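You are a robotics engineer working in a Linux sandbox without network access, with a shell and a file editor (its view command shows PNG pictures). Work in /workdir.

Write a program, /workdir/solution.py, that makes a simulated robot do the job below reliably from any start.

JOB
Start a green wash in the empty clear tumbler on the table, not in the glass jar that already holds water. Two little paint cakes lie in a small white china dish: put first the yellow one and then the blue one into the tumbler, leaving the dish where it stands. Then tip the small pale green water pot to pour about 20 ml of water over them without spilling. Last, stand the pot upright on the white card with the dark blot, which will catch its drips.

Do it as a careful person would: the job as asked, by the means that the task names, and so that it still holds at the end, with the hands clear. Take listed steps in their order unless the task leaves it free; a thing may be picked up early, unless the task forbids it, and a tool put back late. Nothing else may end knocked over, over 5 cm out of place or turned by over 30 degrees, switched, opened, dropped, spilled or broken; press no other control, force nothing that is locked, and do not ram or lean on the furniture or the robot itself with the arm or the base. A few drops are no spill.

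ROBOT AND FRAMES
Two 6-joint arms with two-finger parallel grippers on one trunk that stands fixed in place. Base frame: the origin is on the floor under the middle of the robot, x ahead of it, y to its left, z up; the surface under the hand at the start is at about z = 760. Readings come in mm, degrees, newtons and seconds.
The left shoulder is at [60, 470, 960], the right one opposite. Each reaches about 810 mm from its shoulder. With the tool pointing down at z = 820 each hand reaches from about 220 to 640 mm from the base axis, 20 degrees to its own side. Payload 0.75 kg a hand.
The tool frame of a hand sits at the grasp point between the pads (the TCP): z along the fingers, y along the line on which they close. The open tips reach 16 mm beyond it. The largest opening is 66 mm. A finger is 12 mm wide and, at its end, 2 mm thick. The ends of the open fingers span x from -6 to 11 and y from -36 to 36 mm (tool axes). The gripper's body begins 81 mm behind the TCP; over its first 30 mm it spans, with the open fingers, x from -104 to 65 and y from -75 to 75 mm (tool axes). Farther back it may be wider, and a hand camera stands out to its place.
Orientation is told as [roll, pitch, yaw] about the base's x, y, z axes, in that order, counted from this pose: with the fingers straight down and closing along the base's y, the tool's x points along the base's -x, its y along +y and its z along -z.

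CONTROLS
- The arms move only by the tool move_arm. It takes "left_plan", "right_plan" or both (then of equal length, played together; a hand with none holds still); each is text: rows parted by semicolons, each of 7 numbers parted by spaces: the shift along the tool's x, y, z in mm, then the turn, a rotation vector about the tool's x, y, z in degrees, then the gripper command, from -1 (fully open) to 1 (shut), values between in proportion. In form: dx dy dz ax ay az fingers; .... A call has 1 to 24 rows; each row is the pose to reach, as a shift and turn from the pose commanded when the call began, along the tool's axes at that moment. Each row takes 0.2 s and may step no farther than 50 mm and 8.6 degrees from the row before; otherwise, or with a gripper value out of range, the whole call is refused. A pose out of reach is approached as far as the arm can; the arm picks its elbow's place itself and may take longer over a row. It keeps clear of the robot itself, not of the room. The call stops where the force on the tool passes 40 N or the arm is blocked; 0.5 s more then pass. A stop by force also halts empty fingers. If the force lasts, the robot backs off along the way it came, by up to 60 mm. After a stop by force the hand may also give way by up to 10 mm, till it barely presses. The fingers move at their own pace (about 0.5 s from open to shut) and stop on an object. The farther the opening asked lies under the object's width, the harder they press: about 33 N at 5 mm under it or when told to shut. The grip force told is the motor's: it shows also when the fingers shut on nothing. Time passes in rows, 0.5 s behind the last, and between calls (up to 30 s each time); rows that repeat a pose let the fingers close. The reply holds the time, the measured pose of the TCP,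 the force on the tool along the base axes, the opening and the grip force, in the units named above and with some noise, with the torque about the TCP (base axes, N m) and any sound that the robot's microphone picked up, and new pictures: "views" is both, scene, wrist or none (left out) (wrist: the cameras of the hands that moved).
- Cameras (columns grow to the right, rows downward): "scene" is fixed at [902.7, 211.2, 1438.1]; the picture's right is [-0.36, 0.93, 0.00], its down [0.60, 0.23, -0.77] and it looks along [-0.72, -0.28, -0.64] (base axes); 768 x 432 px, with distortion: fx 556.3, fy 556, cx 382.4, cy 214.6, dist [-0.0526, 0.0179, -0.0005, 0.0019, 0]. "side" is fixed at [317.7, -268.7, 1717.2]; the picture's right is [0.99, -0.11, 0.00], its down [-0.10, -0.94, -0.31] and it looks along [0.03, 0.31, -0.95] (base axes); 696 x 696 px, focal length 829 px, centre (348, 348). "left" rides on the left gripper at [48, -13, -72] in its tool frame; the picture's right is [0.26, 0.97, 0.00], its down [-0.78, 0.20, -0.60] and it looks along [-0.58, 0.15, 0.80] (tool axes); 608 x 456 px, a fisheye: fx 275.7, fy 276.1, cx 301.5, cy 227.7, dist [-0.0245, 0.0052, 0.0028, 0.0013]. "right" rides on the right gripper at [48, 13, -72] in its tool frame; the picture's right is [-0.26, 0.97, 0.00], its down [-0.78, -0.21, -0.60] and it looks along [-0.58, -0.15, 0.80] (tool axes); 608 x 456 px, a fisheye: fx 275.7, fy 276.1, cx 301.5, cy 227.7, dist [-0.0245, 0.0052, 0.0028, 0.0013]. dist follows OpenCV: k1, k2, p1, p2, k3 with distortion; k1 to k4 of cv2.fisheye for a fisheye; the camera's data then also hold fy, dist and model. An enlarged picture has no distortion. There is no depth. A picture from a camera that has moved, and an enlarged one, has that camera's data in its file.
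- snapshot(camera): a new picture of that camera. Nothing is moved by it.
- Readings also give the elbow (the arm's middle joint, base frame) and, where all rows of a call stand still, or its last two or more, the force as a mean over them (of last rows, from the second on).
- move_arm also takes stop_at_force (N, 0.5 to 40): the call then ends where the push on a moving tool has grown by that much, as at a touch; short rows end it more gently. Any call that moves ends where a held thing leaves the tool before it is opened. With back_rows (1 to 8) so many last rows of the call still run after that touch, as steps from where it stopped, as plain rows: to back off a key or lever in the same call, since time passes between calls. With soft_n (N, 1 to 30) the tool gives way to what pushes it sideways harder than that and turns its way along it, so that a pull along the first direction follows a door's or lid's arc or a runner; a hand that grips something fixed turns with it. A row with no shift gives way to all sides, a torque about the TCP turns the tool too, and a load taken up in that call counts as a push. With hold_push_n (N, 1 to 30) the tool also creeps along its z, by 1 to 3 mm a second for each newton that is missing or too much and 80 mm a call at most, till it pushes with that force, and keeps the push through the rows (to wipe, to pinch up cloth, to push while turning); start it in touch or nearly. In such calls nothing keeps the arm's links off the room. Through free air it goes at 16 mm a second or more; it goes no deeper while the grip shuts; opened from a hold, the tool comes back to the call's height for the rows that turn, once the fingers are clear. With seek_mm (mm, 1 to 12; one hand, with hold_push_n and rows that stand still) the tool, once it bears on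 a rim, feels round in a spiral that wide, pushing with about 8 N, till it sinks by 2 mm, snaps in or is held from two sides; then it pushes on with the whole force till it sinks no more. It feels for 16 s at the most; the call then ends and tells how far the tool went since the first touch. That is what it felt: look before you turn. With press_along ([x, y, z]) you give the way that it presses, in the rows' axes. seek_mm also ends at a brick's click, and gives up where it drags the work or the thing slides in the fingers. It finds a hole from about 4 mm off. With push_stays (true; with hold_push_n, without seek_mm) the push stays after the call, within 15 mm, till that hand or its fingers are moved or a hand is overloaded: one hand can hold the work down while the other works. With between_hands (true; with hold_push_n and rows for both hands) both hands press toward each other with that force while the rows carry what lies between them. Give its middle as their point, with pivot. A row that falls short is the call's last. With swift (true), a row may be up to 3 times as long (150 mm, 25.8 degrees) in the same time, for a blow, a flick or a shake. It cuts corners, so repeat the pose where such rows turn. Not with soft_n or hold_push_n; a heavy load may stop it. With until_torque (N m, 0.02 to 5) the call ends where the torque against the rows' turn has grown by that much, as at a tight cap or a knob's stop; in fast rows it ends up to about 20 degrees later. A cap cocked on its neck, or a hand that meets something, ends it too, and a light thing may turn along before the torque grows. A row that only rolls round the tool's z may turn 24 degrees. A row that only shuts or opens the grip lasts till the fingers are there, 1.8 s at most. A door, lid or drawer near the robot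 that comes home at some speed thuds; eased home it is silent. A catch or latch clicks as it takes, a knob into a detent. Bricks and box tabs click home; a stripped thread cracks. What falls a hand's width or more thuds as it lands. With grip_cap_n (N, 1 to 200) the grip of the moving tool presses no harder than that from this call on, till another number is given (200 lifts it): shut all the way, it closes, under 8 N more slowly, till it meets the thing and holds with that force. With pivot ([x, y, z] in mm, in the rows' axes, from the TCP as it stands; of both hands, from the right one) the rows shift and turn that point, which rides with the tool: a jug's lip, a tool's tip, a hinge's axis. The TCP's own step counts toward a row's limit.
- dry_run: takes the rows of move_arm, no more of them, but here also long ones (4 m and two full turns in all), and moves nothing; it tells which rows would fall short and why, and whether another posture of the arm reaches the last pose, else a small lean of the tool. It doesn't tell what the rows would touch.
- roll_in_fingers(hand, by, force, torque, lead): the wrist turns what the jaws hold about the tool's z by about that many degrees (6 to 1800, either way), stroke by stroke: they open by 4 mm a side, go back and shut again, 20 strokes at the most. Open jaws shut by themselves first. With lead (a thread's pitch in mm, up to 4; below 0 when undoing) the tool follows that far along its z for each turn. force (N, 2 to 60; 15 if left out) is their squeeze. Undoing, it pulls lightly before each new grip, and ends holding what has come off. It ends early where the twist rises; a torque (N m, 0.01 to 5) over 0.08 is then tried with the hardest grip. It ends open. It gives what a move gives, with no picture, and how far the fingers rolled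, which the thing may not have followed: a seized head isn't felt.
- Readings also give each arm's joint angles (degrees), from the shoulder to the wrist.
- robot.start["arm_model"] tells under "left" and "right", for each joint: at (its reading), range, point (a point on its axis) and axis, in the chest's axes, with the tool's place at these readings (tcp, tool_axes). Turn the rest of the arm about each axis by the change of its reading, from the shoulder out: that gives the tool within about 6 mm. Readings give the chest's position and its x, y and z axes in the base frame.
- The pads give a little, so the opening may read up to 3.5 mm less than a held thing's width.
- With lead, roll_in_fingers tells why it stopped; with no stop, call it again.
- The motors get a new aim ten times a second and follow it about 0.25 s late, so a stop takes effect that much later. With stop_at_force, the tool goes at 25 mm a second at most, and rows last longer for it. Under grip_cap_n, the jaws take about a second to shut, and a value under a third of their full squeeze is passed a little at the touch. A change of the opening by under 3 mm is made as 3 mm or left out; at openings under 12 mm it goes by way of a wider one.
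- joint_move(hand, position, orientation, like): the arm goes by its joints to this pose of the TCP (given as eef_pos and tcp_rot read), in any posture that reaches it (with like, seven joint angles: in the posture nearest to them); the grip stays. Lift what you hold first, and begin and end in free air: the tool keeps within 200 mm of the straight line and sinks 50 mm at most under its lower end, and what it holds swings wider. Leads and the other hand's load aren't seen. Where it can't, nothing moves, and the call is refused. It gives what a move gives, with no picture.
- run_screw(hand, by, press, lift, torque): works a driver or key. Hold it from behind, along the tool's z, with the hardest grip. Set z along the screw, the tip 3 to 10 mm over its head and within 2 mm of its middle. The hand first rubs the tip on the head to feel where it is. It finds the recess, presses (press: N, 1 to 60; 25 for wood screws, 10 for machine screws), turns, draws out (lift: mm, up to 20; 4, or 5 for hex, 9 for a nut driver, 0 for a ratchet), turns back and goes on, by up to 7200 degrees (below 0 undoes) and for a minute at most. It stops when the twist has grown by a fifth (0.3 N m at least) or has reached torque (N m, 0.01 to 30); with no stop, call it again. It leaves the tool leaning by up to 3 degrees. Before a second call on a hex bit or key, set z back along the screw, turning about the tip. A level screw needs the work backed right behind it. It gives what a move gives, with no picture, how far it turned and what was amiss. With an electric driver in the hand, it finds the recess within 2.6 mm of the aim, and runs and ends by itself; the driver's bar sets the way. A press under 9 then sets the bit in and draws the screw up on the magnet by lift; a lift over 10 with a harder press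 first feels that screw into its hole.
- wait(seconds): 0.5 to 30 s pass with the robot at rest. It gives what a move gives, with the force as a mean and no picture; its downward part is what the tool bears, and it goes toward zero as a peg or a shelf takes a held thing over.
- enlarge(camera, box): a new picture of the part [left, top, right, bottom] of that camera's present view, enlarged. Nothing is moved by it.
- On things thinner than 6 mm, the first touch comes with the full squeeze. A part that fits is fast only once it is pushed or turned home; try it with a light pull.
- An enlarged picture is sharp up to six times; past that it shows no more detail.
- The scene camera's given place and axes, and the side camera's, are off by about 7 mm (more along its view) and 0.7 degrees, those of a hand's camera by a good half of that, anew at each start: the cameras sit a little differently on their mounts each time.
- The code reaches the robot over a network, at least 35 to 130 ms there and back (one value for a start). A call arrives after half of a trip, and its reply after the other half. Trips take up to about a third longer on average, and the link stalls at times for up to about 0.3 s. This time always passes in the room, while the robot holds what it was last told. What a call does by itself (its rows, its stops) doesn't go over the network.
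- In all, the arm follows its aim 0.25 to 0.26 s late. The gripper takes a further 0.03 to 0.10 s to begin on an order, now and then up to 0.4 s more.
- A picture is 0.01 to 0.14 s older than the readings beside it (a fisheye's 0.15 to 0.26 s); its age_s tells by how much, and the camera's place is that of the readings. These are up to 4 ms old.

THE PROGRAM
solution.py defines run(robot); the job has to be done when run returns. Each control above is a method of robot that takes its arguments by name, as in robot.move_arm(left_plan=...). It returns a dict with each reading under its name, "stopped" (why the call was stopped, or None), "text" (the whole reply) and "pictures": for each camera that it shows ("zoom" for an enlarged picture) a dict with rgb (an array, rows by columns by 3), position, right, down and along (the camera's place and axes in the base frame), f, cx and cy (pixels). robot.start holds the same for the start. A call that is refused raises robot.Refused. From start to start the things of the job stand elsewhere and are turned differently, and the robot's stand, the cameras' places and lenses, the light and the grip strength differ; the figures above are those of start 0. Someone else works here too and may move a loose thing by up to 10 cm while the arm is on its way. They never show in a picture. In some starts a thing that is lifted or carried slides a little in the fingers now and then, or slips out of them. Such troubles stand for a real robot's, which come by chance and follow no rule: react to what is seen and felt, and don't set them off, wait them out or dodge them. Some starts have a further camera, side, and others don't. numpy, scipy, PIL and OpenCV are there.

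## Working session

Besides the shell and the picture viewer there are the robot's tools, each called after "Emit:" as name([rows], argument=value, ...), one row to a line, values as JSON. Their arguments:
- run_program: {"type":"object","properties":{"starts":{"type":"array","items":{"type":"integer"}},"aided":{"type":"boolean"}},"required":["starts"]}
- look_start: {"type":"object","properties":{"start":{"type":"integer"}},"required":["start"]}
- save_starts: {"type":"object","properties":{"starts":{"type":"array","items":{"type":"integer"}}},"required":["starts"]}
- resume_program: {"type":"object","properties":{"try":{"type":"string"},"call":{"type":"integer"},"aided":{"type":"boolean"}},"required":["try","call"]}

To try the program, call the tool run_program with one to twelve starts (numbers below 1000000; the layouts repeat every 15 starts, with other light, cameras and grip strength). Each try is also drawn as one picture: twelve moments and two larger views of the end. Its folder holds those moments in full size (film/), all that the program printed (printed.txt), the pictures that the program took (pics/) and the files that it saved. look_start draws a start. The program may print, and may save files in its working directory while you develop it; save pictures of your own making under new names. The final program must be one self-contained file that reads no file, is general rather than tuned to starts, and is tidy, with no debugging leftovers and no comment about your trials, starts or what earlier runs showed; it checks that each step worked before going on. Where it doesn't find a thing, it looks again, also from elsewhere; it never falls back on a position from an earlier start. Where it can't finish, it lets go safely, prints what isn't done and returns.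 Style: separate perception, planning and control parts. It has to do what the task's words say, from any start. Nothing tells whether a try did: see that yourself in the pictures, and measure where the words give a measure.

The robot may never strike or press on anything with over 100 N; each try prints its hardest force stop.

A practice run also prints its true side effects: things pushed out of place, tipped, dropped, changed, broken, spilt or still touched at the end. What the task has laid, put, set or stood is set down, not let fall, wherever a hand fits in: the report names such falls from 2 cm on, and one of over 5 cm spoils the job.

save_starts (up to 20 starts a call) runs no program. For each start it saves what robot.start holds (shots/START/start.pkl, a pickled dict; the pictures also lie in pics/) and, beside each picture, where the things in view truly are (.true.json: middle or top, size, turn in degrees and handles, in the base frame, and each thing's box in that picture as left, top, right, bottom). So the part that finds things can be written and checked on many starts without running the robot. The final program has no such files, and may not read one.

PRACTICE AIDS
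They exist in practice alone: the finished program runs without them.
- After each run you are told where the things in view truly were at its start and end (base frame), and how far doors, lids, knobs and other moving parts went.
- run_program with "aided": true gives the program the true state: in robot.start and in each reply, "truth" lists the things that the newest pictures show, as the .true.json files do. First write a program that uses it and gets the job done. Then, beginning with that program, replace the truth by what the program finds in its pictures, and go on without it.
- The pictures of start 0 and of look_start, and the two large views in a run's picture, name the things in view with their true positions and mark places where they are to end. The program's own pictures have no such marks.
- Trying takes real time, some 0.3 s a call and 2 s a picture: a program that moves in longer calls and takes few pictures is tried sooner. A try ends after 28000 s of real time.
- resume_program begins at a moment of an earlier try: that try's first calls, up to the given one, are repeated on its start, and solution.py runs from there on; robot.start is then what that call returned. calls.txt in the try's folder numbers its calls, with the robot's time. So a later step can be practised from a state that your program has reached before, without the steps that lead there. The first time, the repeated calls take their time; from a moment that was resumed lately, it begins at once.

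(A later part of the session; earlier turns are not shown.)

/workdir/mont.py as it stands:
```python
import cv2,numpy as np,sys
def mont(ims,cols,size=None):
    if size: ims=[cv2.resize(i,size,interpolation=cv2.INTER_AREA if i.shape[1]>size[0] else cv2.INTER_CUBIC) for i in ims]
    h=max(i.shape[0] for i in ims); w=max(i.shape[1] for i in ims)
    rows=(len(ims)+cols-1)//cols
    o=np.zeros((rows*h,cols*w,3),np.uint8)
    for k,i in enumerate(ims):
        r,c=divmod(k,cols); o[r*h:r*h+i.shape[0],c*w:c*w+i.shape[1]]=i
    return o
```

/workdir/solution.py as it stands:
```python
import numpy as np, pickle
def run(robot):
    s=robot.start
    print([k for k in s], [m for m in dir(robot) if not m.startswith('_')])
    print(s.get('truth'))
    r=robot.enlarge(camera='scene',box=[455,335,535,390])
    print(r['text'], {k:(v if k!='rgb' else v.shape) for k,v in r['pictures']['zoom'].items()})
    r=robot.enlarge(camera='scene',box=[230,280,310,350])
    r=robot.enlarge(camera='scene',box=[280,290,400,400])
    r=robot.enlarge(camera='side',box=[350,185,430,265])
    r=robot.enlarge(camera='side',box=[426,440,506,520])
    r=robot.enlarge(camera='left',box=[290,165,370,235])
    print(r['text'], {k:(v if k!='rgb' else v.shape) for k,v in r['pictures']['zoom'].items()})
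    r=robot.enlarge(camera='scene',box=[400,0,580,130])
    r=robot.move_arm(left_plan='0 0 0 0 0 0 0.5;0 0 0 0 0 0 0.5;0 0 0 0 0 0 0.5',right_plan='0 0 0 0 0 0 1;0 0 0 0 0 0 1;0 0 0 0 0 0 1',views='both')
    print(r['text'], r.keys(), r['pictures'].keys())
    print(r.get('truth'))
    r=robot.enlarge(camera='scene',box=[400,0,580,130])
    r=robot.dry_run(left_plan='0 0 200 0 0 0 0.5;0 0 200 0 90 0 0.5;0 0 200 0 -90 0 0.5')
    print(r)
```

Emit:
run_program(starts=[0], aided=true)

```text
start 0: the program ran to its end; ended at 3 s after 10 calls; force stops 0; side effects: none; picture: runs/002_start0/film.png
truly, at the start (base frame, mm): lemon yellow cake middle [420.0, 201.0, 768.0], turned -90.0 degrees; spare rinsing glass middle [483.0, -3.0, 806.0], turned 97.0 degrees; cobalt blue cake middle [430.0, 190.0, 776.0], turned -92.0 degrees; celadon water pot middle [471.0, -132.0, 787.0], turned 164.0 degrees; blotted card middle [375.0, -214.0, 761.0], turned 96.0 degrees; china tinting dish middle [425.0, 200.0, 772.0], turned -90.0 degrees
truly, at the end (base frame, mm): lemon yellow cake middle [420.0, 201.0, 768.0], turned -90.0 degrees; spare rinsing glass middle [483.0, -3.0, 806.0], turned 97.0 degrees; cobalt blue cake middle [430.0, 190.0, 776.0], turned -92.0 degrees; celadon water pot middle [471.0, -132.0, 787.0], turned 164.0 degrees; blotted card middle [375.0, -214.0, 761.0], turned 96.0 degrees; china tinting dish middle [425.0, 200.0, 772.0], turned -90.0 degrees
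ight_tcp_rot', 'right_wrist_force', 'right_mean force', 'right_ft_torque', 'right_finger_gap', 'right_gripper_force', 'right_joint angles', 'right_elbow', "left joints allow a turn about the tool's z of", "right joints allow a turn about the tool's z of", 'chest position', 'chest axes', 'truth', 'pictures']) dict_keys(['scene', 'right', 'left'])
[{'name': 'lemon yellow cake', 'centre': [420.0, 201.0, 768.0], 'size': [24.0, 16.0, 8.0], 'yaw': -90.0, 'tilt': 0, 'foot_top_z': [764.0, 772.0]}, {'name': 'spare rinsing glass', 'centre': [483.0, -3.0, 806.0], 'size': [80.0, 78.0, 92.0], 'yaw': 97.0, 'tilt': 0, 'foot_top_z': [760.0, 852.0]}, {'name': 'cobalt blue cake', 'centre': [430.0, 190.0, 776.0], 'size': [24.0, 16.0, 8.0], 'yaw': -92.0, 'tilt': 10, 'foot_top_z': [770.0, 781.0]}, {'name': 'celadon water pot', 'centre': [471.0, -132.0, 787.0], 'size': [48.0, 47.0, 55.0], 'yaw': 164.0, 'tilt': 0, 'foot_top_z': [760.0, 815.0]}, {'name': 'blotted card', 'centre': [375.0, -214.0, 761.0], 'size': [127.0, 89.0, 2.0], 'yaw': 96.0, 'tilt': 0, 'foot_top_z': [760.0, 761.0]}, {'name': 'china tinting dish', 'centre': [425.0, 200.0, 772.0], 'size': [74.0, 72.0, 25.0], 'yaw': -90.0, 'tilt': 0, 'foot_top_z': [760.0, 785.0]}]
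{'stopped': None, 'text': 'left hand would fall short: row 2 (row 2: joint 5 at its end (1 is at the shoulder); short by 1.0 mm and 6.0 degrees; another posture of the arm reaches the last pose)', 'left hand would fall short': 'row 2 (row 2: joint 5 at its end (1 is at the shoulder); short by 1.0 mm and 6.0 degrees; another posture of the arm reaches the last pose)', 'truth': [{'name': 'lemon yellow cake', 'centre': [420.0, 201.0, 768.0], 'size': [24.0, 16.0, 8.0], 'yaw': -90.0, 'tilt': 0, 'foot_top_z': [764.0, 772.0]}, {'name': 'spare rinsing glass', 'centre': [483.0, -3.0, 806.0], 'size': [80.0, 78.0, 92.0], 'yaw': 97.0, 'tilt': 0, 'foot_top_z': [760.0, 852.0]}, {'name': 'cobalt blue cake', 'centre': [430.0, 190.0, 776.0], 'size': [24.0, 16.0, 8.0], 'yaw': -92.0, 'tilt': 10, 'foot_top_z': [770.0, 781.0]}, {'name': 'celadon water pot', 'centre': [471.0, -132.0, 787.0], 'size': [48.0, 47.0, 55.0], 'yaw': 164.0, 'tilt': 0, 'foot_top_z': [760.0, 815.0]}, {'name': 'blotted card', 'centre': [375.0, -214.0, 761.0], 'size': [127.0, 89.0, 2.0], 'yaw': 96.0, 'tilt': 0, 'foot_top_z': [760.0, 761.0]}, {'name': 'china tinting dish', 'centre': [425.0, 200.0, 772.0], 'size': [74.0, 72.0, 25.0], 'yaw': -90.0, 'tilt': 0, 'foot_top_z': [760.0, 785.0]}], 'pictures': {}}
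```

```bash
cd /workdir; ls runs/002_start0 runs/002_start0/*/; cut -c1-1500 runs/002_start0/printed.txt | grep -v "^\[{'name" | head -70; cat runs/002_start0/calls.txt | cut -c1-200
python3 -c "
from mont import *
import glob
f=sorted(glob.glob('runs/002_start0/pics/*zoom*.png'));print(f)
cv2.imwrite('v/a.png',mont([cv2.imread(x) for x in f[:6]],3,(500,430)))
cv2.imwrite('v/b.png',mont([cv2.imread(x) for x in f[6:]],2))
"
```

```text
runs/002_start0:
calls.txt
film
film.png
pics
printed.txt
solution.py

runs/002_start0/film/:
00_0s.png
01_0s.png
02_0s.png
03_2s.png
04_2s.png
05_2s.png
06_2s.png
07_2s.png
08_2s.png
09_3s.png
10_3s.png
11_3s.png

runs/002_start0/pics/:
000_left.json
000_left.png
000_right.json
000_right.png
000_scene.json
000_scene.png
000_side.json
000_side.png
001_zoom.json
001_zoom.png
002_zoom.json
002_zoom.png
003_zoom.json
003_zoom.png
004_zoom.json
004_zoom.png
005_zoom.json
005_zoom.png
006_zoom.json
006_zoom.png
007_zoom.json
007_zoom.png
008_left.json
008_left.png
008_right.json
008_right.png
008_scene.json
008_scene.png
009_zoom.json
009_zoom.png
['stopped', 'text', 'clock', 'left_eef_pos', 'left_tcp_rot', 'left_wrist_force', 'left_ft_torque', 'left_finger_gap', 'left_gripper_force', 'left_joint angles', 'left_elbow', 'right_eef_pos', 'right_tcp_rot', 'right_wrist_force', 'right_ft_torque', 'right_finger_gap', 'right_gripper_force', 'right_joint angles', 'right_elbow', 'chest position', 'chest axes', 'truth', 'pictures', 'arm_model'] ['Refused', 'start']
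7.76 times; it has an f, cx and cy of its own {'position': array([ 902.7,  211.2, 1438.1]), 'right': array([-0.3596,  0.9331,  0.    ]), 'down': array([ 0.5959,  0.2297, -0.7695]), 'along': array([-0.718 , -0.2767, -0.6387]), 'f': 4314.8, 'cx': -494.3, 'cy': -937.1, 'age_s': 0.133, 'rgb': (435, 768, 3)}
7.31 times; it has an f, cx and cy of its own {'position': array([ 219.2,  100.2, 1162.3]), 'right': array([-0.2567,  0.9664,  0.0098]), 'down': array([0.7794, 0.201 , 0.5934]), 'along': array([ 0.5715,  0.1599, -0.8049]), 'f': 2016.1, 'cx': 85.7, 'cy': 515.2, 'age_s': 0.181, 'rgb': (608, 608, 3)}
clock: 2.3
left_eef_pos: [267.2, 113.3, 1090.8]
left_tcp_rot: [0.7, 0.4, 0.0]
left_wrist_force: [-3.3, 5.3, -4.5]
left_mean force: [-3.98, 5.86, -5.7]
left_ft_torque: [-0.25, -0.26, 0.05]
left_finger_gap: 17.0
left_gripper_force: 0.0
left_joint angles: [59.8, 11.7, 0.0, 68.9, 0.1, 100.2, 59.7]
left_elbow: [120.0, 367.0, 1242.1]
right_eef_pos: [266.1, -116.7, 1079.5]
right_tcp_rot: [-0.6, 0.1, 0.0]
right_wrist_force: [3.9, 5.8, 4.2]
right_mean force: [2.75, 4.3, 3.75]
right_ft_torque: [-0.34, 0.07, 0.01]
right_finger_gap: 0.0
right_gripper_force: 26.3
right_joint angles: [59.8, 10.4, 0.0, 72.9, -0.2, 97.3, 59.8]
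right_elbow: [117.0, -371.9, 1244.0]
left joints allow a turn about the tool's z of: [230.0, -110.0]
right joints allow a turn about the tool's z of: [110.0, -230.0]
chest position: [-0.0, -0.0, 960.1]
chest axes: [[1.0, 0.0, 0.0], [0.0, 1.0, 0.0], [0.0, 0.0, 1.0]] dict_keys(['stopped', 'text', 'clock', 'left_eef_pos', 'left_tcp_rot', 'left_wrist_force', 'left_mean force', 'left_ft_torque', 'left_finger_gap', 'left_gripper_force', 'left_joint angles', 'left_elbow', 'right_eef_pos', 'right_tcp_rot', 'right_wrist_force', 'right_mean force', 'right_ft_torque', 'right_finger_gap', 'right_gripper_force', 'right_joint angles', 'right_elbow', "left joints allow a turn about the tool's z of", "right joints allow a turn about the tool's z of", 'chest position', 'chest axes', 'truth', 'pictures']) dict_keys(['scene', 'right', 'left'])
{'stopped': None, 'text': 'left hand would fall short: row 2 (row 2: joint 5 at its end (1 is at the shoulder); short by 1.0 mm and 6.0 degrees; another posture of the arm reaches the last pose)', 'left hand would fall short': 'row 2 (row 2: joint 5 at its end (1 is at the shoulder); short by 1.0 mm and 6.0 degrees; another posture of the arm reaches the last pose)', 'truth': [{'name': 'lemon yellow cake', 'centre': [420.0, 201.0, 768.0], 'size': [24.0, 16.0, 8.0], 'yaw': -90.0, 'tilt': 0, 'foot_top_z': [764.0, 772.0]}, {'name': 'spare rinsing glass', 'centre': [483.0, -3.0, 806.0], 'size': [80.0, 78.0, 92.0], 'yaw': 97.0, 'tilt': 0, 'foot_top_z': [760.0, 852.0]}, {'name': 'cobalt blue cake', 'centre': [430.0, 190.0, 776.0], 'size': [24.0, 16.0, 8.0], 'yaw': -92.0, 'tilt': 10, 'foot_top_z': [770.0, 781.0]}, {'name': 'celadon water pot', 'centre': [471.0, -132.0, 787.0], 'size': [48.0, 47.0, 55.0], 'yaw': 164.0, 'tilt': 0, 'foot_top_z': [760.0, 815.0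]}, {'name': 'blotted card', 'centre': [375.0, -214.0, 761.0], 'size': [127.0, 89.0, 2.0], 'yaw': 96.0, 'tilt': 0, 'foot_top_z': [760.0, 761.0]}, {'name': 'china tinting dish', 'centre': [425.0, 200.0, 772.0], 'size': [74.0, 72.0, 25.0], 'yaw': -90.0, 'tilt': 0, 'foot_top_z': [760.0, 785.0]}], 'pictures': {}}
1 0.1 s enlarge
2 0.2 s enlarge
3 0.3 s enlarge
4 0.4 s enlarge
5 0.5 s enlarge
6 0.6 s enlarge
7 0.7 s enlarge
8 2.3 s move_arm
9 2.4 s enlarge
10 2.5 s dry_run
['runs/002_start0/pics/001_zoom.png', 'runs/002_start0/pics/002_zoom.png', 'runs/002_start0/pics/003_zoom.png', 'runs/002_start0/pics/004_zoom.png', 'runs/002_start0/pics/005_zoom.png', 'runs/002_start0/pics/006_zoom.png', 'runs/002_start0/pics/007_zoom.png', 'runs/002_start0/pics/009_zoom.png']
```

View /workdir/v/a.png

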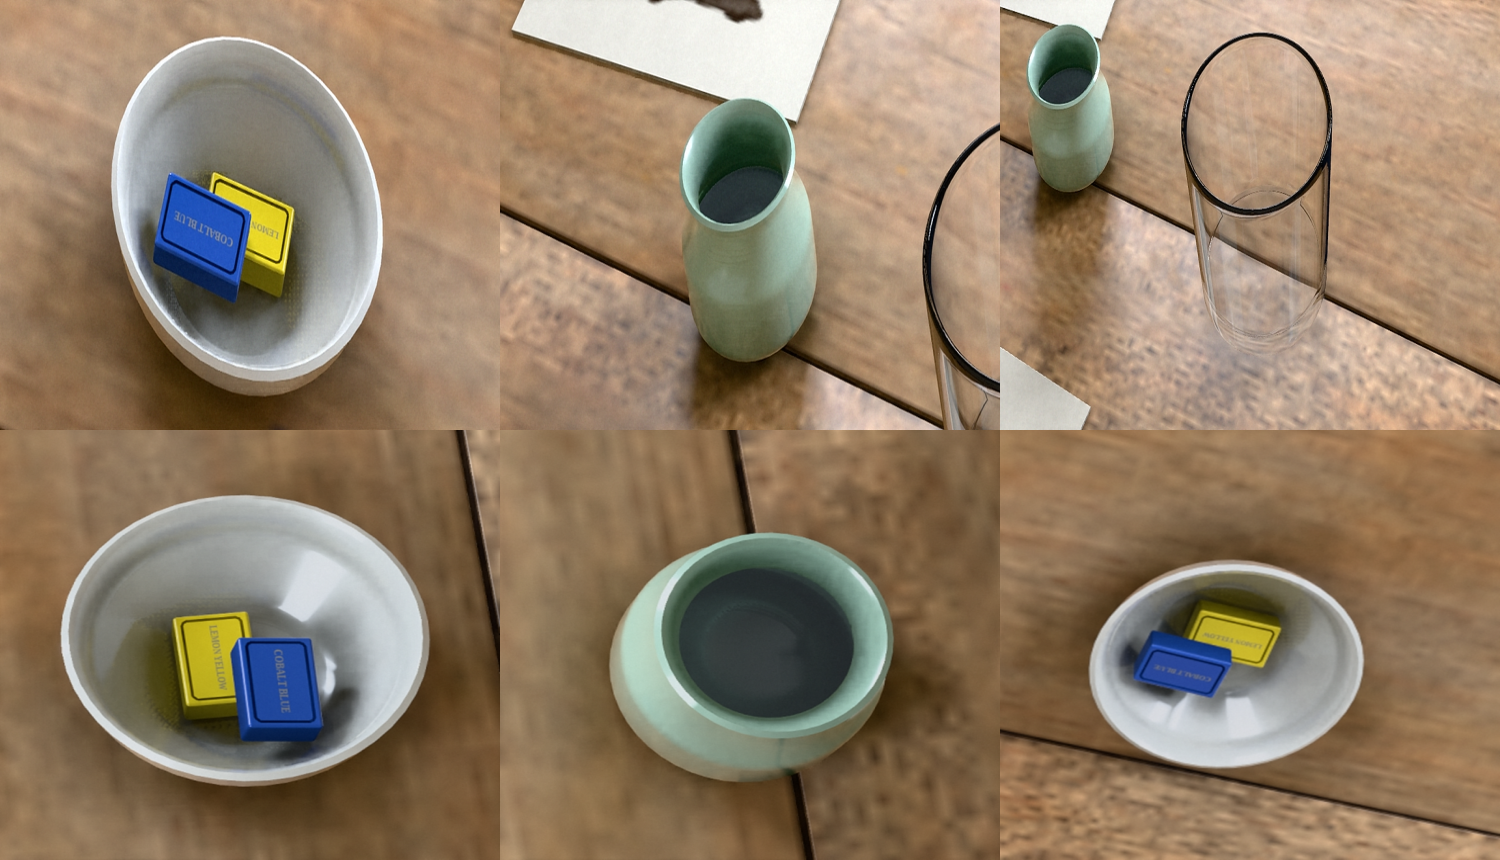

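View /workdir/v/b.png

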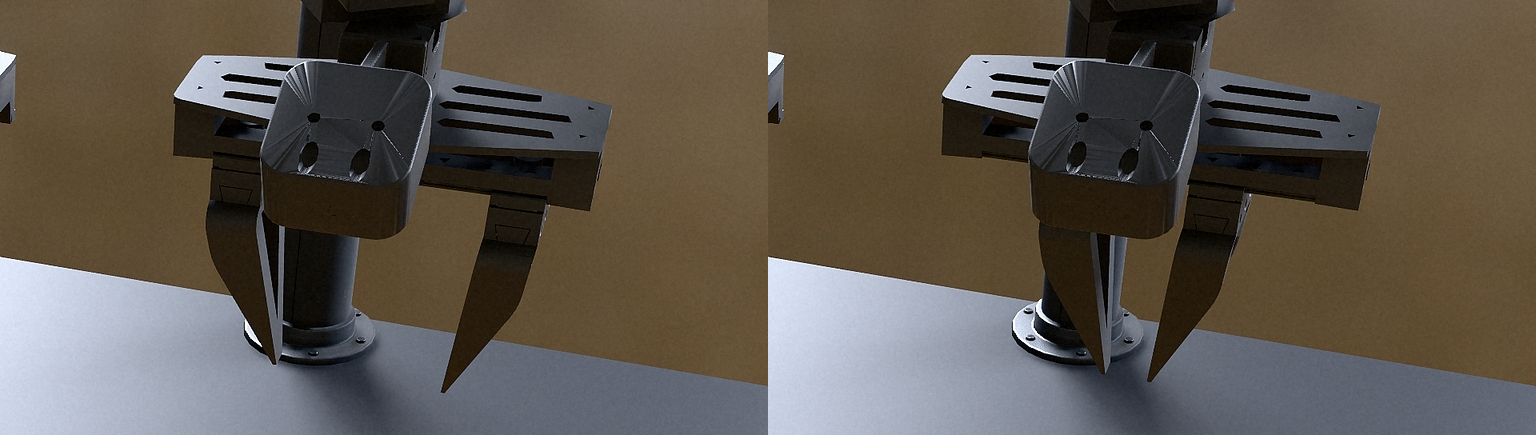

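```bash
cd /workdir; mkdir -p dev; cat > dev/base.py <<'E'
import numpy as np, cv2, pickle
from scipy.spatial.transform import Rotation as Rot
DOWN=np.diag([-1.0,1.0,-1.0])
def rot(axis,deg): 
    a=np.asarray(axis,float); return Rot.from_rotvec(a/np.linalg.norm(a)*np.radians(deg)).as_matrix()
def pose(p,R):
    T=np.eye(4);T[:3,:3]=R;T[:3,3]=p;return T
def inv(T): return np.linalg.inv(T)
def rv(R): return np.degrees(Rot.from_matrix(R).as_rotvec())
def read_pose(r,h): return pose(r[h+'_eef_pos'],Rot.from_euler('xyz',r[h+'_tcp_rot'],degrees=True).as_matrix()@DOWN)
def slant(az,tilt,spin=0):
    """tool pointing down, leaning out toward azimuth az by tilt, spun about own z"""
    return rot([0,0,1],az)@rot([0,1,0],-tilt)@DOWN@rot([0,0,1],spin)
class Cam:
    def __init__(s,d):
        s.d=d; s.rgb=d.get('rgb'); R=np.array([d['right'],d['down'],d['along']],float).T
        u,_,v=np.linalg.svd(R); s.T=pose(d['position'],u@v)
        s.K=np.array([[d['f'],0,d['cx']],[0,d.get('fy',d['f']),d['cy']],[0,0,1.]]); s.model=d.get('model'); s.dist=np.array(d.get('dist',[0]*5),float)
    def proj_cam(s,P):
        x,y,z=P[...,0],P[...,1],P[...,2]; k=s.dist
        if s.model=='fisheye':
            r=np.hypot(x,y)+1e-9; t=np.arctan2(r,z); t2=t*t
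            g=t*(1+t2*(k[0]+t2*(k[1]+t2*(k[2]+t2*k[3]))))/r; a,b=x*g,y*g
        else:
            z=np.where(z>1e-6,z,1e-6); a,b=x/z,y/z
            if s.model=='radial':
                r2=np.minimum(a*a+b*b,4); g=1+r2*(k[0]+r2*(k[1]+r2*k[4]))
                a,b=a*g+2*k[2]*a*b+k[3]*(r2+2*a*a), b*g+k[2]*(r2+2*b*b)+2*k[3]*a*b
        return np.stack([s.K[0,0]*a+s.K[0,2],s.K[1,1]*b+s.K[1,2]],-1)
    def proj(s,P): return s.proj_cam((np.asarray(P,float)-s.T[:3,3])@s.T[:3,:3])
    def rays_cam(s,px):
        px=np.asarray(px,float).reshape(-1,1,2)
        if s.model=='fisheye':
            a=(px[:,0]-s.K[:2,2])/np.diag(s.K)[:2]; d=np.linalg.norm(a,axis=1)+1e-12; t=d.copy(); k=s.dist
            for _ in range(8):
                t2=t*t; t=d/(1+t2*(k[0]+t2*(k[1]+t2*(k[2]+t2*k[3]))))
            return np.c_[a/d[:,None]*np.sin(t)[:,None],np.cos(t)]
        a=cv2.undistortPoints(px,s.K,s.dist)[:,0]; v=np.c_[a,np.ones(len(a))]
        return v/np.linalg.norm(v,axis=1)[:,None]
    def rays(s,px): return s.rays_cam(px)@s.T[:3,:3].T
    def on_plane(s,px,z):
        d=s.rays(px); return s.T[:3,3]+d*((z-s.T[2,3])/d[:,2])[:,None]
class Hand:
    def __init__(s,robot,h):
        s.robot=robot;s.h=h;s.r=robot.start;s.cmd=read_pose(s.r,h);s.g=1-2*s.r[h+'_finger_gap']/66
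        s.g=float(np.clip(s.g,-1,1))
    @property
    def now(s): return read_pose(s.r,s.h)
    def play(s,Ts,**kw):
        for i in range(0,len(Ts),24):
            ch=Ts[i:i+24]; rows=[]
            for T in ch:
                D=inv(s.cmd)@T; rows.append(' '.join('%.3f'%v for v in [*D[:3,3],*rv(D[:3,:3]),s.g]))
            k=dict(kw)
            if i+24<len(Ts): k.pop('views',None)
            s.r=s.robot.move_arm(**{s.h+'_plan':';'.join(rows)},**k); s.cmd=ch[-1]
            if s.r['stopped']: print('STOP',s.r['stopped']); break
        return s.r
    def line(s,T,mm=40,deg=7,hold=1,**kw):
        A=s.cmd; w=rv(A[:3,:3].T@T[:3,:3]); n=int(max(1,np.ceil(np.linalg.norm(T[:3,3]-A[:3,3])/mm),np.ceil(np.linalg.norm(w)/deg)))
        Ts=[pose(A[:3,3]+(T[:3,3]-A[:3,3])*t,A[:3,:3]@Rot.from_rotvec(np.radians(w)*t).as_matrix()) for t in np.arange(1,n+1)/n]
        return s.play(Ts+[T]*hold,**kw)
    def err(s,T):
        N=s.now; return T[:3,3]-N[:3,3], rv(T[:3,:3]@N[:3,:3].T)
    def go(s,T,n=2,tag='',**kw):
        s.line(T,**kw)
        for i in range(n+1):
            e,w=s.err(T); print(' ',tag,i,'err',e.round(1),w.round(1),'F',s.r[s.h+'_wrist_force'],'q',s.r[s.h+'_joint angles'])
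            if i<n: s.line(pose(s.cmd[:3,3]+e,Rot.from_rotvec(np.radians(w)).as_matrix()@s.cmd[:3,:3]))
    def grip(s,gap,**kw):
        s.g=float(np.clip(1-2*gap/66,-1,1)); return s.play([s.cmd]*3,**kw)
LOG=[]
def keep(tag,r,cam=None,hand=None):
    for c,p in r['pictures'].items():
        LOG.append(dict(tag=tag,cam=cam or c,zoom=c=='zoom',pic=p,read={k:v for k,v in (hand.r if hand else r).items() if k not in('pictures','text')}))
def dump(): pickle.dump(LOG,open('log.pkl','wb'))
def snap(robot,c,tag,hand=None):
    r=robot.snapshot(camera=c); keep(tag,r,c,hand); return Cam(r['pictures'][c])
def zoom(robot,c,box,tag,hand=None):
    r=robot.enlarge(camera=c,box=[int(round(v)) for v in box]); keep(tag,r,c,hand); return Cam(r['pictures']['zoom'])
def zoom_at(robot,c,cam,P,half,tag,hand=None):
    u=cam.proj(P); h,w=cam.rgb.shape[:2]
    return zoom(robot,c,[max(0,u[0]-half),max(0,u[1]-half),min(w,u[0]+half),min(h,u[1]+half)],tag,hand)
def truth(r): return {t['name'].split()[-1] if 'cake' not in t['name'] else t['name'].split()[1]:np.array(t['centre']) for t in r['truth'] if 'centre' in t and t['name']!='trial card'}
E
cat > dev/e1.py <<'E'
def run(robot):
    L=Hand(robot,'left');R=Hand(robot,'right')
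    side=Cam(robot.start['pictures']['side']); sc=Cam(robot.start['pictures']['scene'])
    R.go(pose([300,-350,1050],slant(20,0)),n=0)
    # hand horizontal under the side camera, rolled in steps
    P=np.array([420,60,1000.])
    for spin in [0,45,90,135,-45,-90]:
        L.go(pose(P,slant(-48,80,spin)),n=1,tag='spin%d'%spin)
        if spin==0: L.grip(16)
        c=L.now[:3,3]-L.now[:3,2]*45
        zoom_at(robot,'side',side,c,125,'spin%d'%spin,L)
        zoom_at(robot,'scene',sc,c,100,'spin%d'%spin,L)
    L.go(pose([425,100,950],slant(-48,0,0)),n=1)
    for g in [66,40,24,16,0]:
        L.grip(g); print(g,L.r['left_finger_gap'])
        c=snap(robot,'left','gap%d'%g,L)
        zoom(robot,'left',[200,60,420,280],'gap%d'%g,L)
    print(robot.snapshot(camera='left').keys())
    dump()
E
cat > mk.sh <<'E'
#!/bin/bash
cd /workdir; cat "$@" > solution.py
E
chmod +x mk.sh; ./mk.sh dev/base.py dev/e1.py; python3 -m pip list 2>/dev/null | head -40
```

```text
(no output)
```

Emit:
run_program(starts=[0])

```text
start 0: the program ran to its end; ended at 46 s after 46 calls; force stops 0; side effects: none; picture: runs/003_start0/film.png
truly, at the start (base frame, mm): lemon yellow cake middle [420.0, 201.0, 768.0], turned -90.0 degrees; spare rinsing glass middle [483.0, -3.0, 806.0], turned 97.0 degrees; cobalt blue cake middle [430.0, 190.0, 776.0], turned -92.0 degrees; celadon water pot middle [471.0, -132.0, 787.0], turned 164.0 degrees; blotted card middle [375.0, -214.0, 761.0], turned 96.0 degrees; china tinting dish middle [425.0, 200.0, 772.0], turned -90.0 degrees
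truly, at the end (base frame, mm): lemon yellow cake middle [420.0, 201.0, 768.0], turned -90.0 degrees; spare rinsing glass middle [483.0, -3.0, 806.0], turned 97.0 degrees; cobalt blue cake middle [430.0, 190.0, 776.0], turned -92.0 degrees; celadon water pot middle [471.0, -132.0, 787.0], turned 164.0 degrees; blotted card middle [375.0, -214.0, 761.0], turned 96.0 degrees; embosser lever middle [617.0, -410.0, 969.0], turned to -0.0 degrees (shut 0.0, open 50.0); china tinting dish middle [425.0, 200.0, 772.0], turned -90.0 degrees; quill pen middle [584.0, 239.0, 763.0], turned -91.0 degrees; brown pencil stub middle [596.0, 233.0, 762.0], turned -92.0 degrees; trial card middle [607.0, -135.0, 761.0], turned -94.0 degrees; fine red brush middle [609.0, 239.0, 761.0], turned -91.0 degrees; embossing die middle [682.0, -410.0, 817.0], slid to 0.0 (shut 0.0, open 12.0); slate inkstone middle [692.0, 15.0, 770.0], turned -90.0 degrees
truly, parts that move: embosser lever turns from 0 (shut) to 50 (open) degrees: -0 at the start, -0 to -0 on the way, -0 at the end; embossing die slides from 0 (shut) to 12 (open) mm: 0 at the start, 0 to 0 on the way, 0 at the end; right ribbon tab turns from 0 (shut) to 50 (open) degrees: -1 at the start, -1 to -1 on the way, -1 at the end
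   0 err [-1.4 -1.6  3.4] [-0.2 -0.9  0. ] F [12.4, 7.0, 7.0] q [26.3, -16.2, 0.0, 109.7, 0.6, 87.3, 6.2]
  spin0 0 err [ 2.2  2.8 -6. ] [-0.3  0.6 -0.6] F [-0.3, -1.5, 6.0] q [50.1, 12.9, 0.0, 118.6, -174.7, 31.8, 175.3]
  spin0 1 err [ 2.2  2.8 -5.7] [-0.4  0.6 -0.5] F [-0.9, -0.3, 5.9] q [50.1, 13.0, 0.0, 118.6, -174.7, 31.8, 175.2]
  spin45 0 err [ 3.3  2.8 -3.2] [-1.5  1.  -1.1] F [-2.2, 2.2, 0.5] q [50.7, 13.0, 0.0, 118.7, -172.2, 31.4, 127.2]
  spin45 1 err [ 2.7  3.4 -6.4] [ 0.3  0.4 -0.5] F [-4.2, 3.5, 5.6] q [50.1, 13.0, 0.0, 118.7, -175.1, 32.2, 131.1]
  spin90 0 err [ 2.4  2.6 -4. ] [-1.4  1.2 -1.1] F [-1.6, 4.9, -0.9] q [50.5, 13.0, 0.0, 118.6, -172.4, 31.6, 82.4]
  spin90 1 err [ 2.6  3.2 -5.1] [-0.1  0.2 -0.6] F [-2.0, 0.1, 4.1] q [50.1, 13.0, 0.0, 118.6, -174.8, 31.9, 85.8]
  spin135 0 err [ 3.1  3.2 -3.6] [-1.3  0.9 -1.1] F [-3.0, 3.0, -1.8] q [50.6, 13.0, 0.0, 118.6, -172.4, 31.5, 37.6]
  spin135 1 err [ 2.2  3.2 -5.4] [-0.2  0.5 -0.5] F [0.8, -3.1, 5.1] q [50.1, 13.0, 0.0, 118.6, -175.0, 32.0, 40.7]
  spin-45 0 err [ 4.   3.6 -3.7] [-28.3  29.9   5. ] F [-2.3, 3.9, -3.6] q [51.3, 13.1, 0.0, 118.7, -169.5, 32.0, 175.2]
  spin-45 1 err [ 4.4  3.8 -3.4] [-27.7  29.1   4.5] F [-2.1, 4.8, -2.1] q [51.6, 13.1, 0.0, 118.7, -168.2, 32.0, 175.2]
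  spin-90 0 err [ 8.1  8.1 -8.4] [-55.2  59.1   8.8] F [1.9, 0.1, 5.5] q [53.6, 13.6, 0.0, 118.7, -162.5, 35.5, 175.0]
  spin-90 1 err [ 8.8  8.  -7.9] [-54.8  58.    8.4] F [-0.1, 2.4, 3.0] q [53.9, 13.6, 0.0, 118.7, -161.1, 35.6, 175.0]
   0 err [  28.2   42.5 -107.9] [-109.4  116.7   17.3] F [1.5, -5.0, 3.0] q [58.5, 55.9, 0.0, 77.4, -154.8, 122.1, 2.7]
   1 err [  29.7   51.7 -165.2] [-53.   56.    9.1] F [-4.0, 13.6, -1.0] q [71.4, 57.0, 0.0, 16.3, -82.5, 112.1, -19.8]
66 66.0
40 40.0
24 24.0
16 16.0
0 0.0
dict_keys(['stopped', 'text', 'taken', 'pictures'])
```

```bash
cd /workdir; python3 -c "
from mont import *
import pickle
L=pickle.load(open('runs/003_start0/log.pkl','rb'))
ims=[l['pic']['rgb'][...,::-1] for l in L[:8]]
ims=[(255*(i/255.)**0.55).astype(np.uint8) for i in ims]
cv2.imwrite('v/a.png',mont(ims[0::2],2))
"
```

```text
(no output)
```

View /workdir/v/a.png

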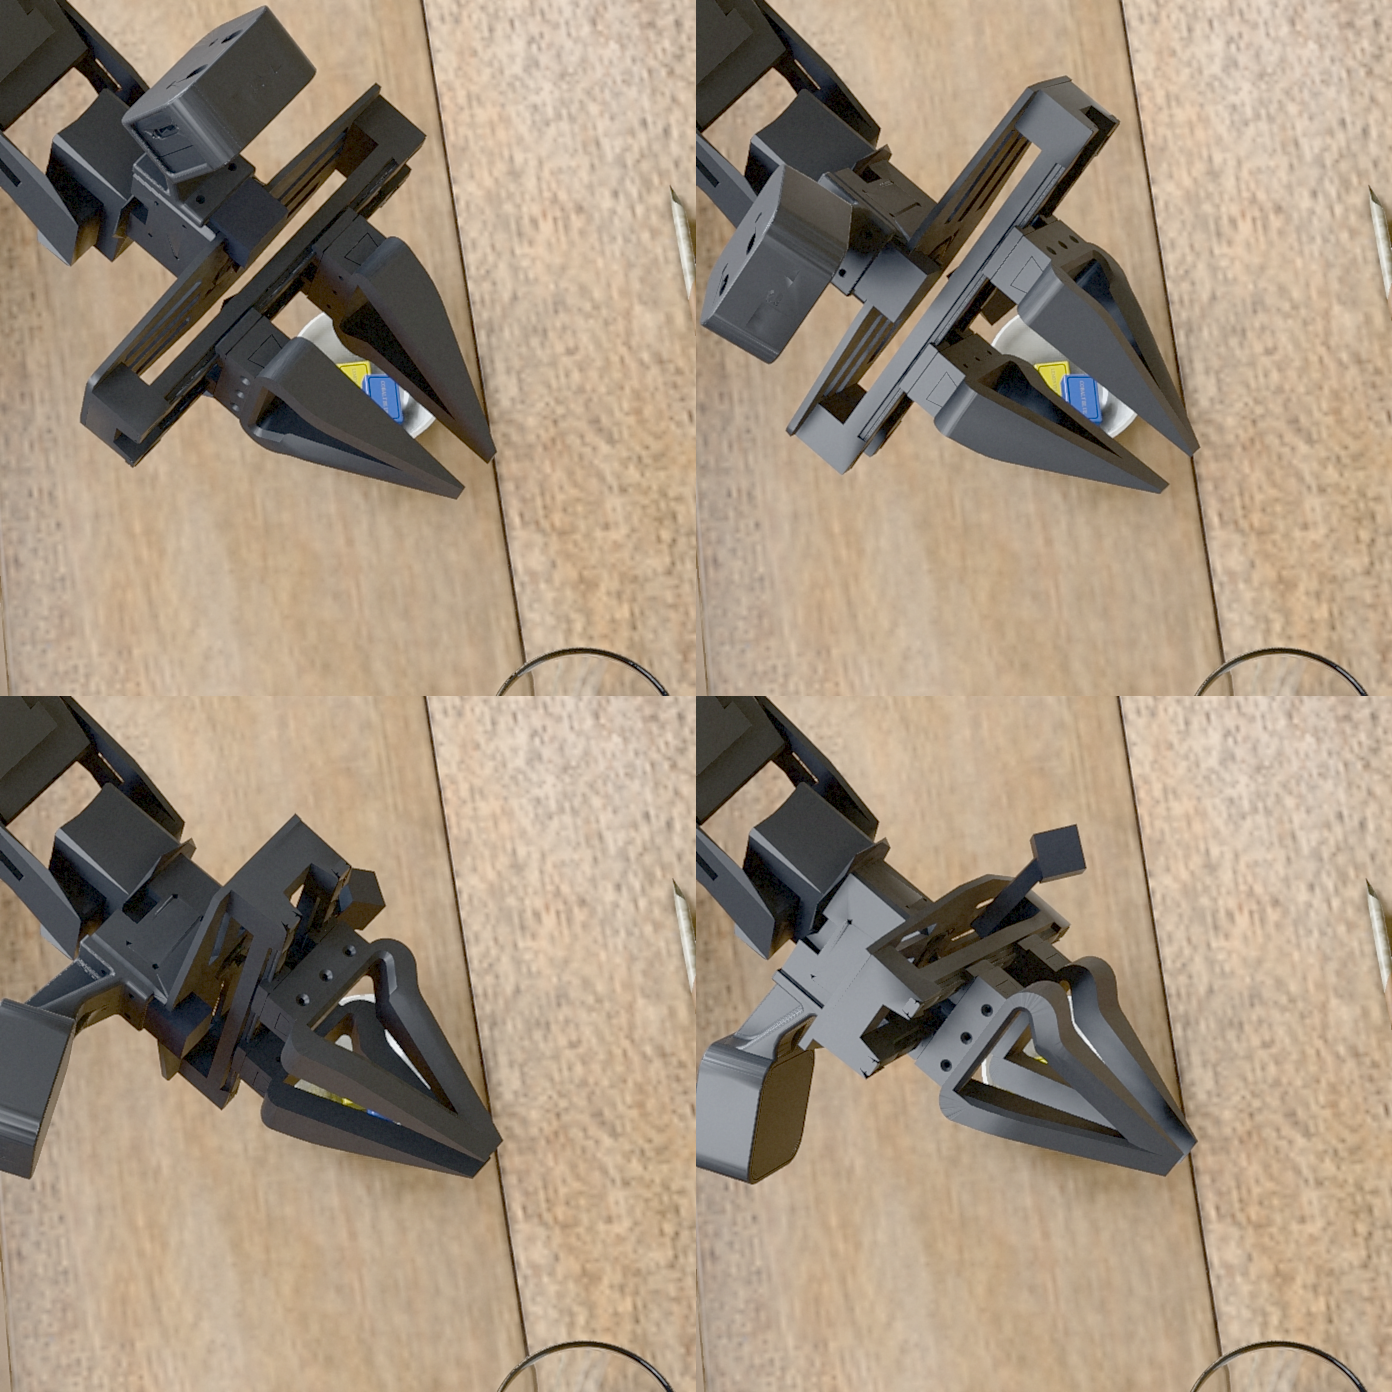

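```bash
cd /workdir; cat > dev/kin.py <<'E'
class Chain:
    """six joints: waist, shoulder, elbow, forearm roll, wrist pitch, wrist roll"""
    def __init__(s,model,chest=(0,0,960)):
        k=[0,1,3,4,5,6]
        at=np.array(model['at'])[k]; s.range=np.array(model['range'],float)[k]
        pts=np.array(model['point'],float)[k]+chest; ax=np.array(model['axis'],float)[k]; ax/=np.linalg.norm(ax,axis=1)[:,None]
        u,_,v=np.linalg.svd(np.array(model['tool_axes']).T)
        s.pts,s.ax,s.tool=pts,ax,pose(np.array(model['tcp'])+chest,u@v)
        Ts=s.links(-at)
        s.pts=np.array([T[:3,:3]@p+T[:3,3] for T,p in zip(Ts,pts)]); s.ax=np.array([T[:3,:3]@a for T,a in zip(Ts,ax)]); s.tool=Ts[-1]@s.tool
    def links(s,q):
        T=np.eye(4);out=[]
        for p,a,t in zip(s.pts,s.ax,q):
            R=rot(a,t); T=T@pose(p-R@p,R); out.append(T)
        return out
    def fk(s,q): return s.links(q)[-1]@s.tool
    def jac(s,q):
        Ts=s.links(q); tip=(Ts[-1]@s.tool)[:3,3]; J=np.zeros((6,6))
        for i,T in enumerate(Ts):
            a=T[:3,:3]@s.ax[i]; p=T[:3,:3]@s.pts[i]+T[:3,3]
            J[:3,i]=np.cross(a,tip-p)*np.pi/180; J[3:,i]=a
        return J
    def ik(s,T,q):
        q=np.array(q,float)
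        for _ in range(60):
            F=s.fk(q); e=np.r_[T[:3,3]-F[:3,3],rv(T[:3,:3]@F[:3,:3].T)]
            if np.abs(e).max()<1e-3: return q
            J=s.jac(q); W=np.array([1,1,1,3,3,3.]); J=J*W[:,None]
            d=np.linalg.solve(J.T@J+1e-3*np.eye(6),J.T@(e*W)); q+=d*min(1,15/np.abs(d).max())
        return None
def qread(r,h): return np.array(r[h+'_joint angles'])[[0,1,3,4,5,6]]
class JHand(Hand):
    def __init__(s,robot,h):
        Hand.__init__(s,robot,h); s.ch=Chain(robot.start['arm_model'][h],robot.start['chest position']); s.qc=s.q
    @property
    def q(s): return s.ch.ik(s.now,qread(s.r,s.h))
    def jline(s,q,mm=40,deg=7,hold=1,**kw):
        q=np.array(q,float)
        for n in range(1,200):
            Ts=[s.ch.fk(s.qc+(q-s.qc)*t) for t in np.arange(1,n+1)/n]
            D=[inv(a)@b for a,b in zip([s.cmd]+Ts,Ts)]
            if all(np.linalg.norm(d[:3,3])<mm and np.linalg.norm(rv(d[:3,:3]))<deg for d in D): break
        s.qc=q; return s.play(Ts+[Ts[-1]]*hold,**kw)
    def to(s,T,seed=None,**kw):
        q=s.ch.ik(T,s.qc if seed is None else seed); return s.jline(q,**kw)
E
cat > /tmp/t.py <<'E'
exec(open('dev/base.py').read());exec(open('dev/kin.py').read())
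np.set_printoptions(suppress=True,precision=3)
d=pickle.load(open('shots/0/start.pkl','rb'))
for h in ['left','right']:
    c=Chain(d['arm_model'][h]); print(c.pts,c.ax,c.tool)
c=Chain(d['arm_model']['left'])
for l in pickle.load(open('runs/003_start0/log.pkl','rb'))[::2]:
    r=l['read'];D=inv(read_pose(r,'left'))@c.fk(qread(r,'left')); print(D[:3,3],rv(D[:3,:3]))
side=Cam(d['pictures']['side'])
P=np.array([430,60,880.]); v=P-side.T[:3,3]; v/=np.linalg.norm(v)
for t in range(50,100,5): 
    T=pose(P,slant(-48,t)); print(t,T[:3,2]@v,c.ik(T,[50,40,80,0,20,0]))
E
python3 /tmp/t.py
```

```text
[[  60.     470.     911.9  ]
 [  60.     470.     960.   ]
 [ 119.55   470.003 1260.009]
 [ 119.602  470.001 1459.98 ]
 [ 119.578  470.    1559.974]
 [ 119.551  470.022 1664.681]] [[ 0.  0. -1.]
 [ 0.  1.  0.]
 [ 0.  1.  0.]
 [-0. -0. -1.]
 [ 0.  1.  0.]
 [-0.  0. -1.]] [[   1.       0.001   -0.001  119.481]
 [  -0.001    1.      -0.     470.004]
 [   0.001    0.       1.    1759.688]
 [   0.       0.       0.       1.   ]]
[[  60.    -470.     912.   ]
 [  60.    -470.     960.   ]
 [ 119.589 -470.01  1259.984]
 [ 119.584 -470.018 1459.943]
 [ 119.537 -469.996 1559.972]
 [ 119.55  -469.988 1664.779]] [[ 0.  0.  1.]
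 [-0.  1. -0.]
 [-0.  1. -0.]
 [-0. -0.  1.]
 [ 0.  1.  0.]
 [-0. -0.  1.]] [[   1.      -0.001   -0.001  119.414]
 [   0.001    1.      -0.    -470.011]
 [   0.001    0.       1.    1759.784]
 [   0.       0.       0.       1.   ]]
[ 0.495  0.058 -0.327] [0.028 0.082 0.006]
[ 0.318 -0.211 -0.138] [0.062 0.003 0.022]
[ 0.322  0.57  -0.002] [-0.102  0.007 -0.006]
[ 0.195  0.588 -0.217] [-0.089  0.064 -0.095]
[ 0.375  0.013 -0.242] [-0.005  0.053  0.002]
[ 0.156  0.22  -0.241] [-0.029  0.012  0.068]
[0.04  0.37  0.039] [-0.003  0.023 -0.101]
[-0.017  0.086 -0.043] [0.019 0.002 0.047]
[ 0.106  0.335 -0.018] [-0.075 -0.012  0.04 ]
[ 0.086 -0.058 -0.035] [0.06  0.062 0.038]
[ 0.081 -0.205 -0.053] [0.092 0.011 0.077]
50 0.45077503994216145 [ 47.91   24.087 108.027  -1.838  -2.074   1.727]
55 0.37693823306821667 [ 47.908  24.448 111.027  -0.404 -10.434   0.292]
60 0.300232698639095 [ 47.905  25.29  113.57   -0.251 -18.82    0.137]
65 0.22124221208786943 [ 47.903  26.603 115.63   -0.191 -27.192   0.076]
70 0.1405679387129553 [ 47.902  28.364 117.181  -0.159 -35.504   0.043]
75 0.058823858447193435 [ 47.9    30.535 118.201  -0.14  -43.695   0.023]
80 -0.02336790690016823 [ 47.899  33.063 118.674  -0.128 -51.697   0.009]
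85 -0.10538182836609196 [ 47.898  35.886 118.593  -0.119 -59.438  -0.001]
90 -0.18659373048686154 [ 47.898  38.933 117.959  -0.113 -66.851  -0.008]
95 -0.26638554165025174 [ 47.898  42.134 116.782  -0.107 -73.876  -0.013]
```

```bash
cd /workdir; cat > dev/e2.py <<'E'
def run(robot):
    np.set_printoptions(suppress=True,precision=2,linewidth=200)
    L=JHand(robot,'left');R=JHand(robot,'right')
    side=Cam(robot.start['pictures']['side']); sc=Cam(robot.start['pictures']['scene'])
    R.to(pose([300,-400,1050],slant(20,0)))
    q=L.ch.ik(pose([420,0,980],slant(-52.55,78)),[50,30,118,0,-50,0]); print(q)
    L.grip(16)
    q[5]=-120
    L.jline(q)
    for a in range(-105,106,15):
        q[5]=a; L.jline(q)
        c=L.now[:3,3]-L.now[:3,2]*45
        zoom_at(robot,'side',side,c,100,'tt',L)
    L.to(pose([425,200,950],slant(-36,0,0)),seed=[36,20,80,0,80,0])
    for g in [66,40,24,16,0]:
        L.grip(g)
        c=snap(robot,'left','gap%d'%g,L)
        zoom(robot,'left',[200,60,420,280],'gap%d'%g,L)
    L.grip(30)
    L.to(pose([425,200,860],slant(-36,0,0)))
    q0=L.qc.copy()
    for j in range(6):
        print('joint',j)
        for d in [0,0.5,1,1.5,2,3,2,1.5,1,0.5,0,-1,0]:
            q=q0.copy();q[j]+=d*(1 if j<3 else 1.5); L.jline(q,hold=0)
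            print('  ',d,L.qc-L.q,L.r['left_wrist_force'])
    for i in range(3):
        L.r=robot.wait(seconds=3); print('  w',L.qc-L.q,L.r['left_wrist_force'])
    dump()
E
./mk.sh dev/base.py dev/kin.py dev/e2.py
```

```text
(no output)
```

Emit:
run_program(starts=[0])

```text
start 0: the program ran to its end; ended at 122 s after 133 calls; force stops 0; side effects: none; picture: runs/004_start0/film.png
truly, at the start (base frame, mm): lemon yellow cake middle [420.0, 201.0, 768.0], turned -90.0 degrees; spare rinsing glass middle [483.0, -3.0, 806.0], turned 97.0 degrees; cobalt blue cake middle [430.0, 190.0, 776.0], turned -92.0 degrees; celadon water pot middle [471.0, -132.0, 787.0], turned 164.0 degrees; blotted card middle [375.0, -214.0, 761.0], turned 96.0 degrees; china tinting dish middle [425.0, 200.0, 772.0], turned -90.0 degrees
truly, at the end (base frame, mm): lemon yellow cake middle [420.0, 201.0, 768.0], turned -90.0 degrees; spare rinsing glass middle [483.0, -3.0, 806.0], turned 97.0 degrees; cobalt blue cake middle [430.0, 190.0, 776.0], turned -92.0 degrees; celadon water pot middle [471.0, -132.0, 787.0], turned 164.0 degrees; blotted card middle [375.0, -214.0, 761.0], turned 96.0 degrees; china tinting dish middle [425.0, 200.0, 772.0], turned -90.0 degrees; quill pen middle [584.0, 239.0, 763.0], turned -91.0 degrees; brown pencil stub middle [596.0, 233.0, 762.0], turned -92.0 degrees; fine red brush middle [609.0, 239.0, 761.0], turned -91.0 degrees; dip pen middle [625.0, 228.0, 764.0], turned -90.0 degrees; slant palette middle [676.0, 233.0, 772.0], turned -90.0 degrees; wooden cover middle [675.0, 231.0, 763.0], turned -90.0 degrees; gilt ink stick middle [674.0, 154.0, 764.0], turned -90.0 degrees; right ribbon tab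 middle [678.0, 166.0, 763.0], turned to -1.0 degrees (shut 0.0, open 50.0); gamboge lump middle [686.0, 220.0, 776.0], turned -90.0 degrees; natural sponge middle [675.0, 325.0, 779.0]
truly, parts that move: embosser lever turns from 0 (shut) to 50 (open) degrees: -0 at the start, -0 to -0 on the way, -0 at the end; embossing die slides from 0 (shut) to 12 (open) mm: 0 at the start, 0 to 0 on the way, 0 at the end; right ribbon tab turns from 0 (shut) to 50 (open) degrees: -1 at the start, -1 to -1 on the way, -1 at the end
-0.38  0.04  0.48] [2.4, -2.0, -1.6]
   1 [ 0.06 -0.63  0.43 -0.43 -0.09  0.46] [3.8, -1.8, -1.5]
   1.5 [ 0.05 -0.64  0.42 -0.36 -0.15  0.47] [3.0, -0.7, -2.4]
   2 [ 0.06 -0.62  0.39 -0.4  -0.12  0.45] [2.5, -2.4, -1.1]
   3 [ 0.02 -0.63  0.33 -0.38 -0.11  0.4 ] [9.8, -6.6, -0.1]
   2 [ 0.06 -0.63  0.37 -0.63 -0.18  0.35] [5.1, -2.3, -0.5]
   1.5 [ 0.04 -0.62  0.28 -0.59 -0.13  0.27] [5.7, -4.3, 1.0]
   1 [ 0.04 -0.63  0.35 -0.66 -0.19  0.35] [5.8, -3.4, 0.1]
   0.5 [ 0.06 -0.61  0.33 -0.73 -0.1   0.35] [5.2, -4.4, -0.1]
   0 [ 0.05 -0.62  0.29 -0.68 -0.06  0.37] [6.8, -4.3, 0.0]
   -1 [ 0.05 -0.6   0.26 -0.71 -0.07  0.28] [6.8, -5.5, 0.0]
   0 [ 0.01 -0.61  0.27 -0.12 -0.06  0.07] [7.1, -4.0, 0.6]
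joint 4
   0 [-0.   -0.59  0.23 -0.23 -0.04  0.1 ] [6.8, -4.4, 1.1]
   0.5 [ 0.05 -0.56  0.06 -0.23  0.66  0.15] [7.1, -5.0, -1.8]
   1 [ 0.05 -0.55  0.01 -0.46  0.24  0.26] [1.5, -1.1, -2.5]
   1.5 [ 0.01 -0.6   0.14 -0.36  0.11  0.16] [1.0, -0.2, -2.8]
   2 [ 0.04 -0.55  0.04 -0.37  0.11  0.09] [-1.6, 2.2, -2.2]
   3 [ 0.01 -0.6   0.14 -0.38  0.16  0.06] [-1.4, 0.6, -2.3]
   2 [-0.03 -0.62  0.15 -0.38 -0.33  0.03] [1.4, -0.5, -0.8]
   1.5 [ 0.01 -0.6   0.18 -0.48 -0.72  0.11] [-5.9, 3.6, -1.7]
   1 [-0.01 -0.55  0.11 -0.47 -0.16  0.1 ] [6.4, -5.1, 0.9]
   0.5 [ 0.   -0.55  0.08 -0.58 -0.38  0.26] [-0.8, 0.1, -0.5]
   0 [ 0.03 -0.54  0.1  -0.46 -0.46  0.24] [-2.4, 2.2, -0.4]
   -1 [ 0.02 -0.5   0.1  -0.57 -0.3   0.39] [0.4, -0.9, 0.3]
   0 [ 0.01 -0.51  0.07 -0.46  0.14  0.32] [-2.9, 1.1, -2.5]
joint 5
   0 [ 0.   -0.56  0.17 -0.46 -0.2   0.31] [-5.0, 3.3, -1.7]
   0.5 [ 0.01 -0.53  0.14 -0.46  0.    0.67] [6.4, -4.9, 1.2]
   1 [ 0.01 -0.5   0.08 -0.47 -0.07  0.53] [5.1, -3.1, 0.1]
   1.5 [ 0.01 -0.51 -0.01 -0.47  0.24  0.39] [9.2, -6.8, -0.1]
   2 [ 0.02 -0.47 -0.06 -0.49 -0.15  0.85] [-2.8, 1.9, -2.2]
   3 [ 0.03 -0.48 -0.05 -0.51 -0.04  0.67] [3.1, -2.4, 0.9]
   2 [ 0.03 -0.48 -0.04 -0.5  -0.05 -0.24] [5.7, -4.0, 0.9]
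   1.5 [ 0.02 -0.49 -0.03 -0.49 -0.06 -0.1 ] [2.5, -2.6, -0.4]
   1 [ 0.02 -0.48 -0.02 -0.48 -0.08  0.04] [1.4, -1.3, -0.7]
   0.5 [ 0.02 -0.43 -0.12 -0.47  0.05 -0.01] [5.9, -3.7, 0.0]
   0 [ 0.01 -0.43 -0.11 -0.46  0.04 -0.07] [6.2, -4.0, 0.6]
   -1 [ 0.   -0.42 -0.13 -0.45  0.04 -0.29] [5.7, -3.8, -0.8]
   0 [-0.01 -0.43 -0.11 -0.46  0.04  0.31] [0.0, -0.5, -0.7]
  w [-0.04 -0.43 -0.07 -0.46  0.1   0.27] [2.1, -0.6, -0.7]
  w [-0.06 -0.45  0.02 -0.46  0.04  0.25] [0.5, -0.6, -0.2]
  w [-0.08 -0.39 -0.05 -0.46  0.14  0.24] [1.8, -0.8, 0.2]
```

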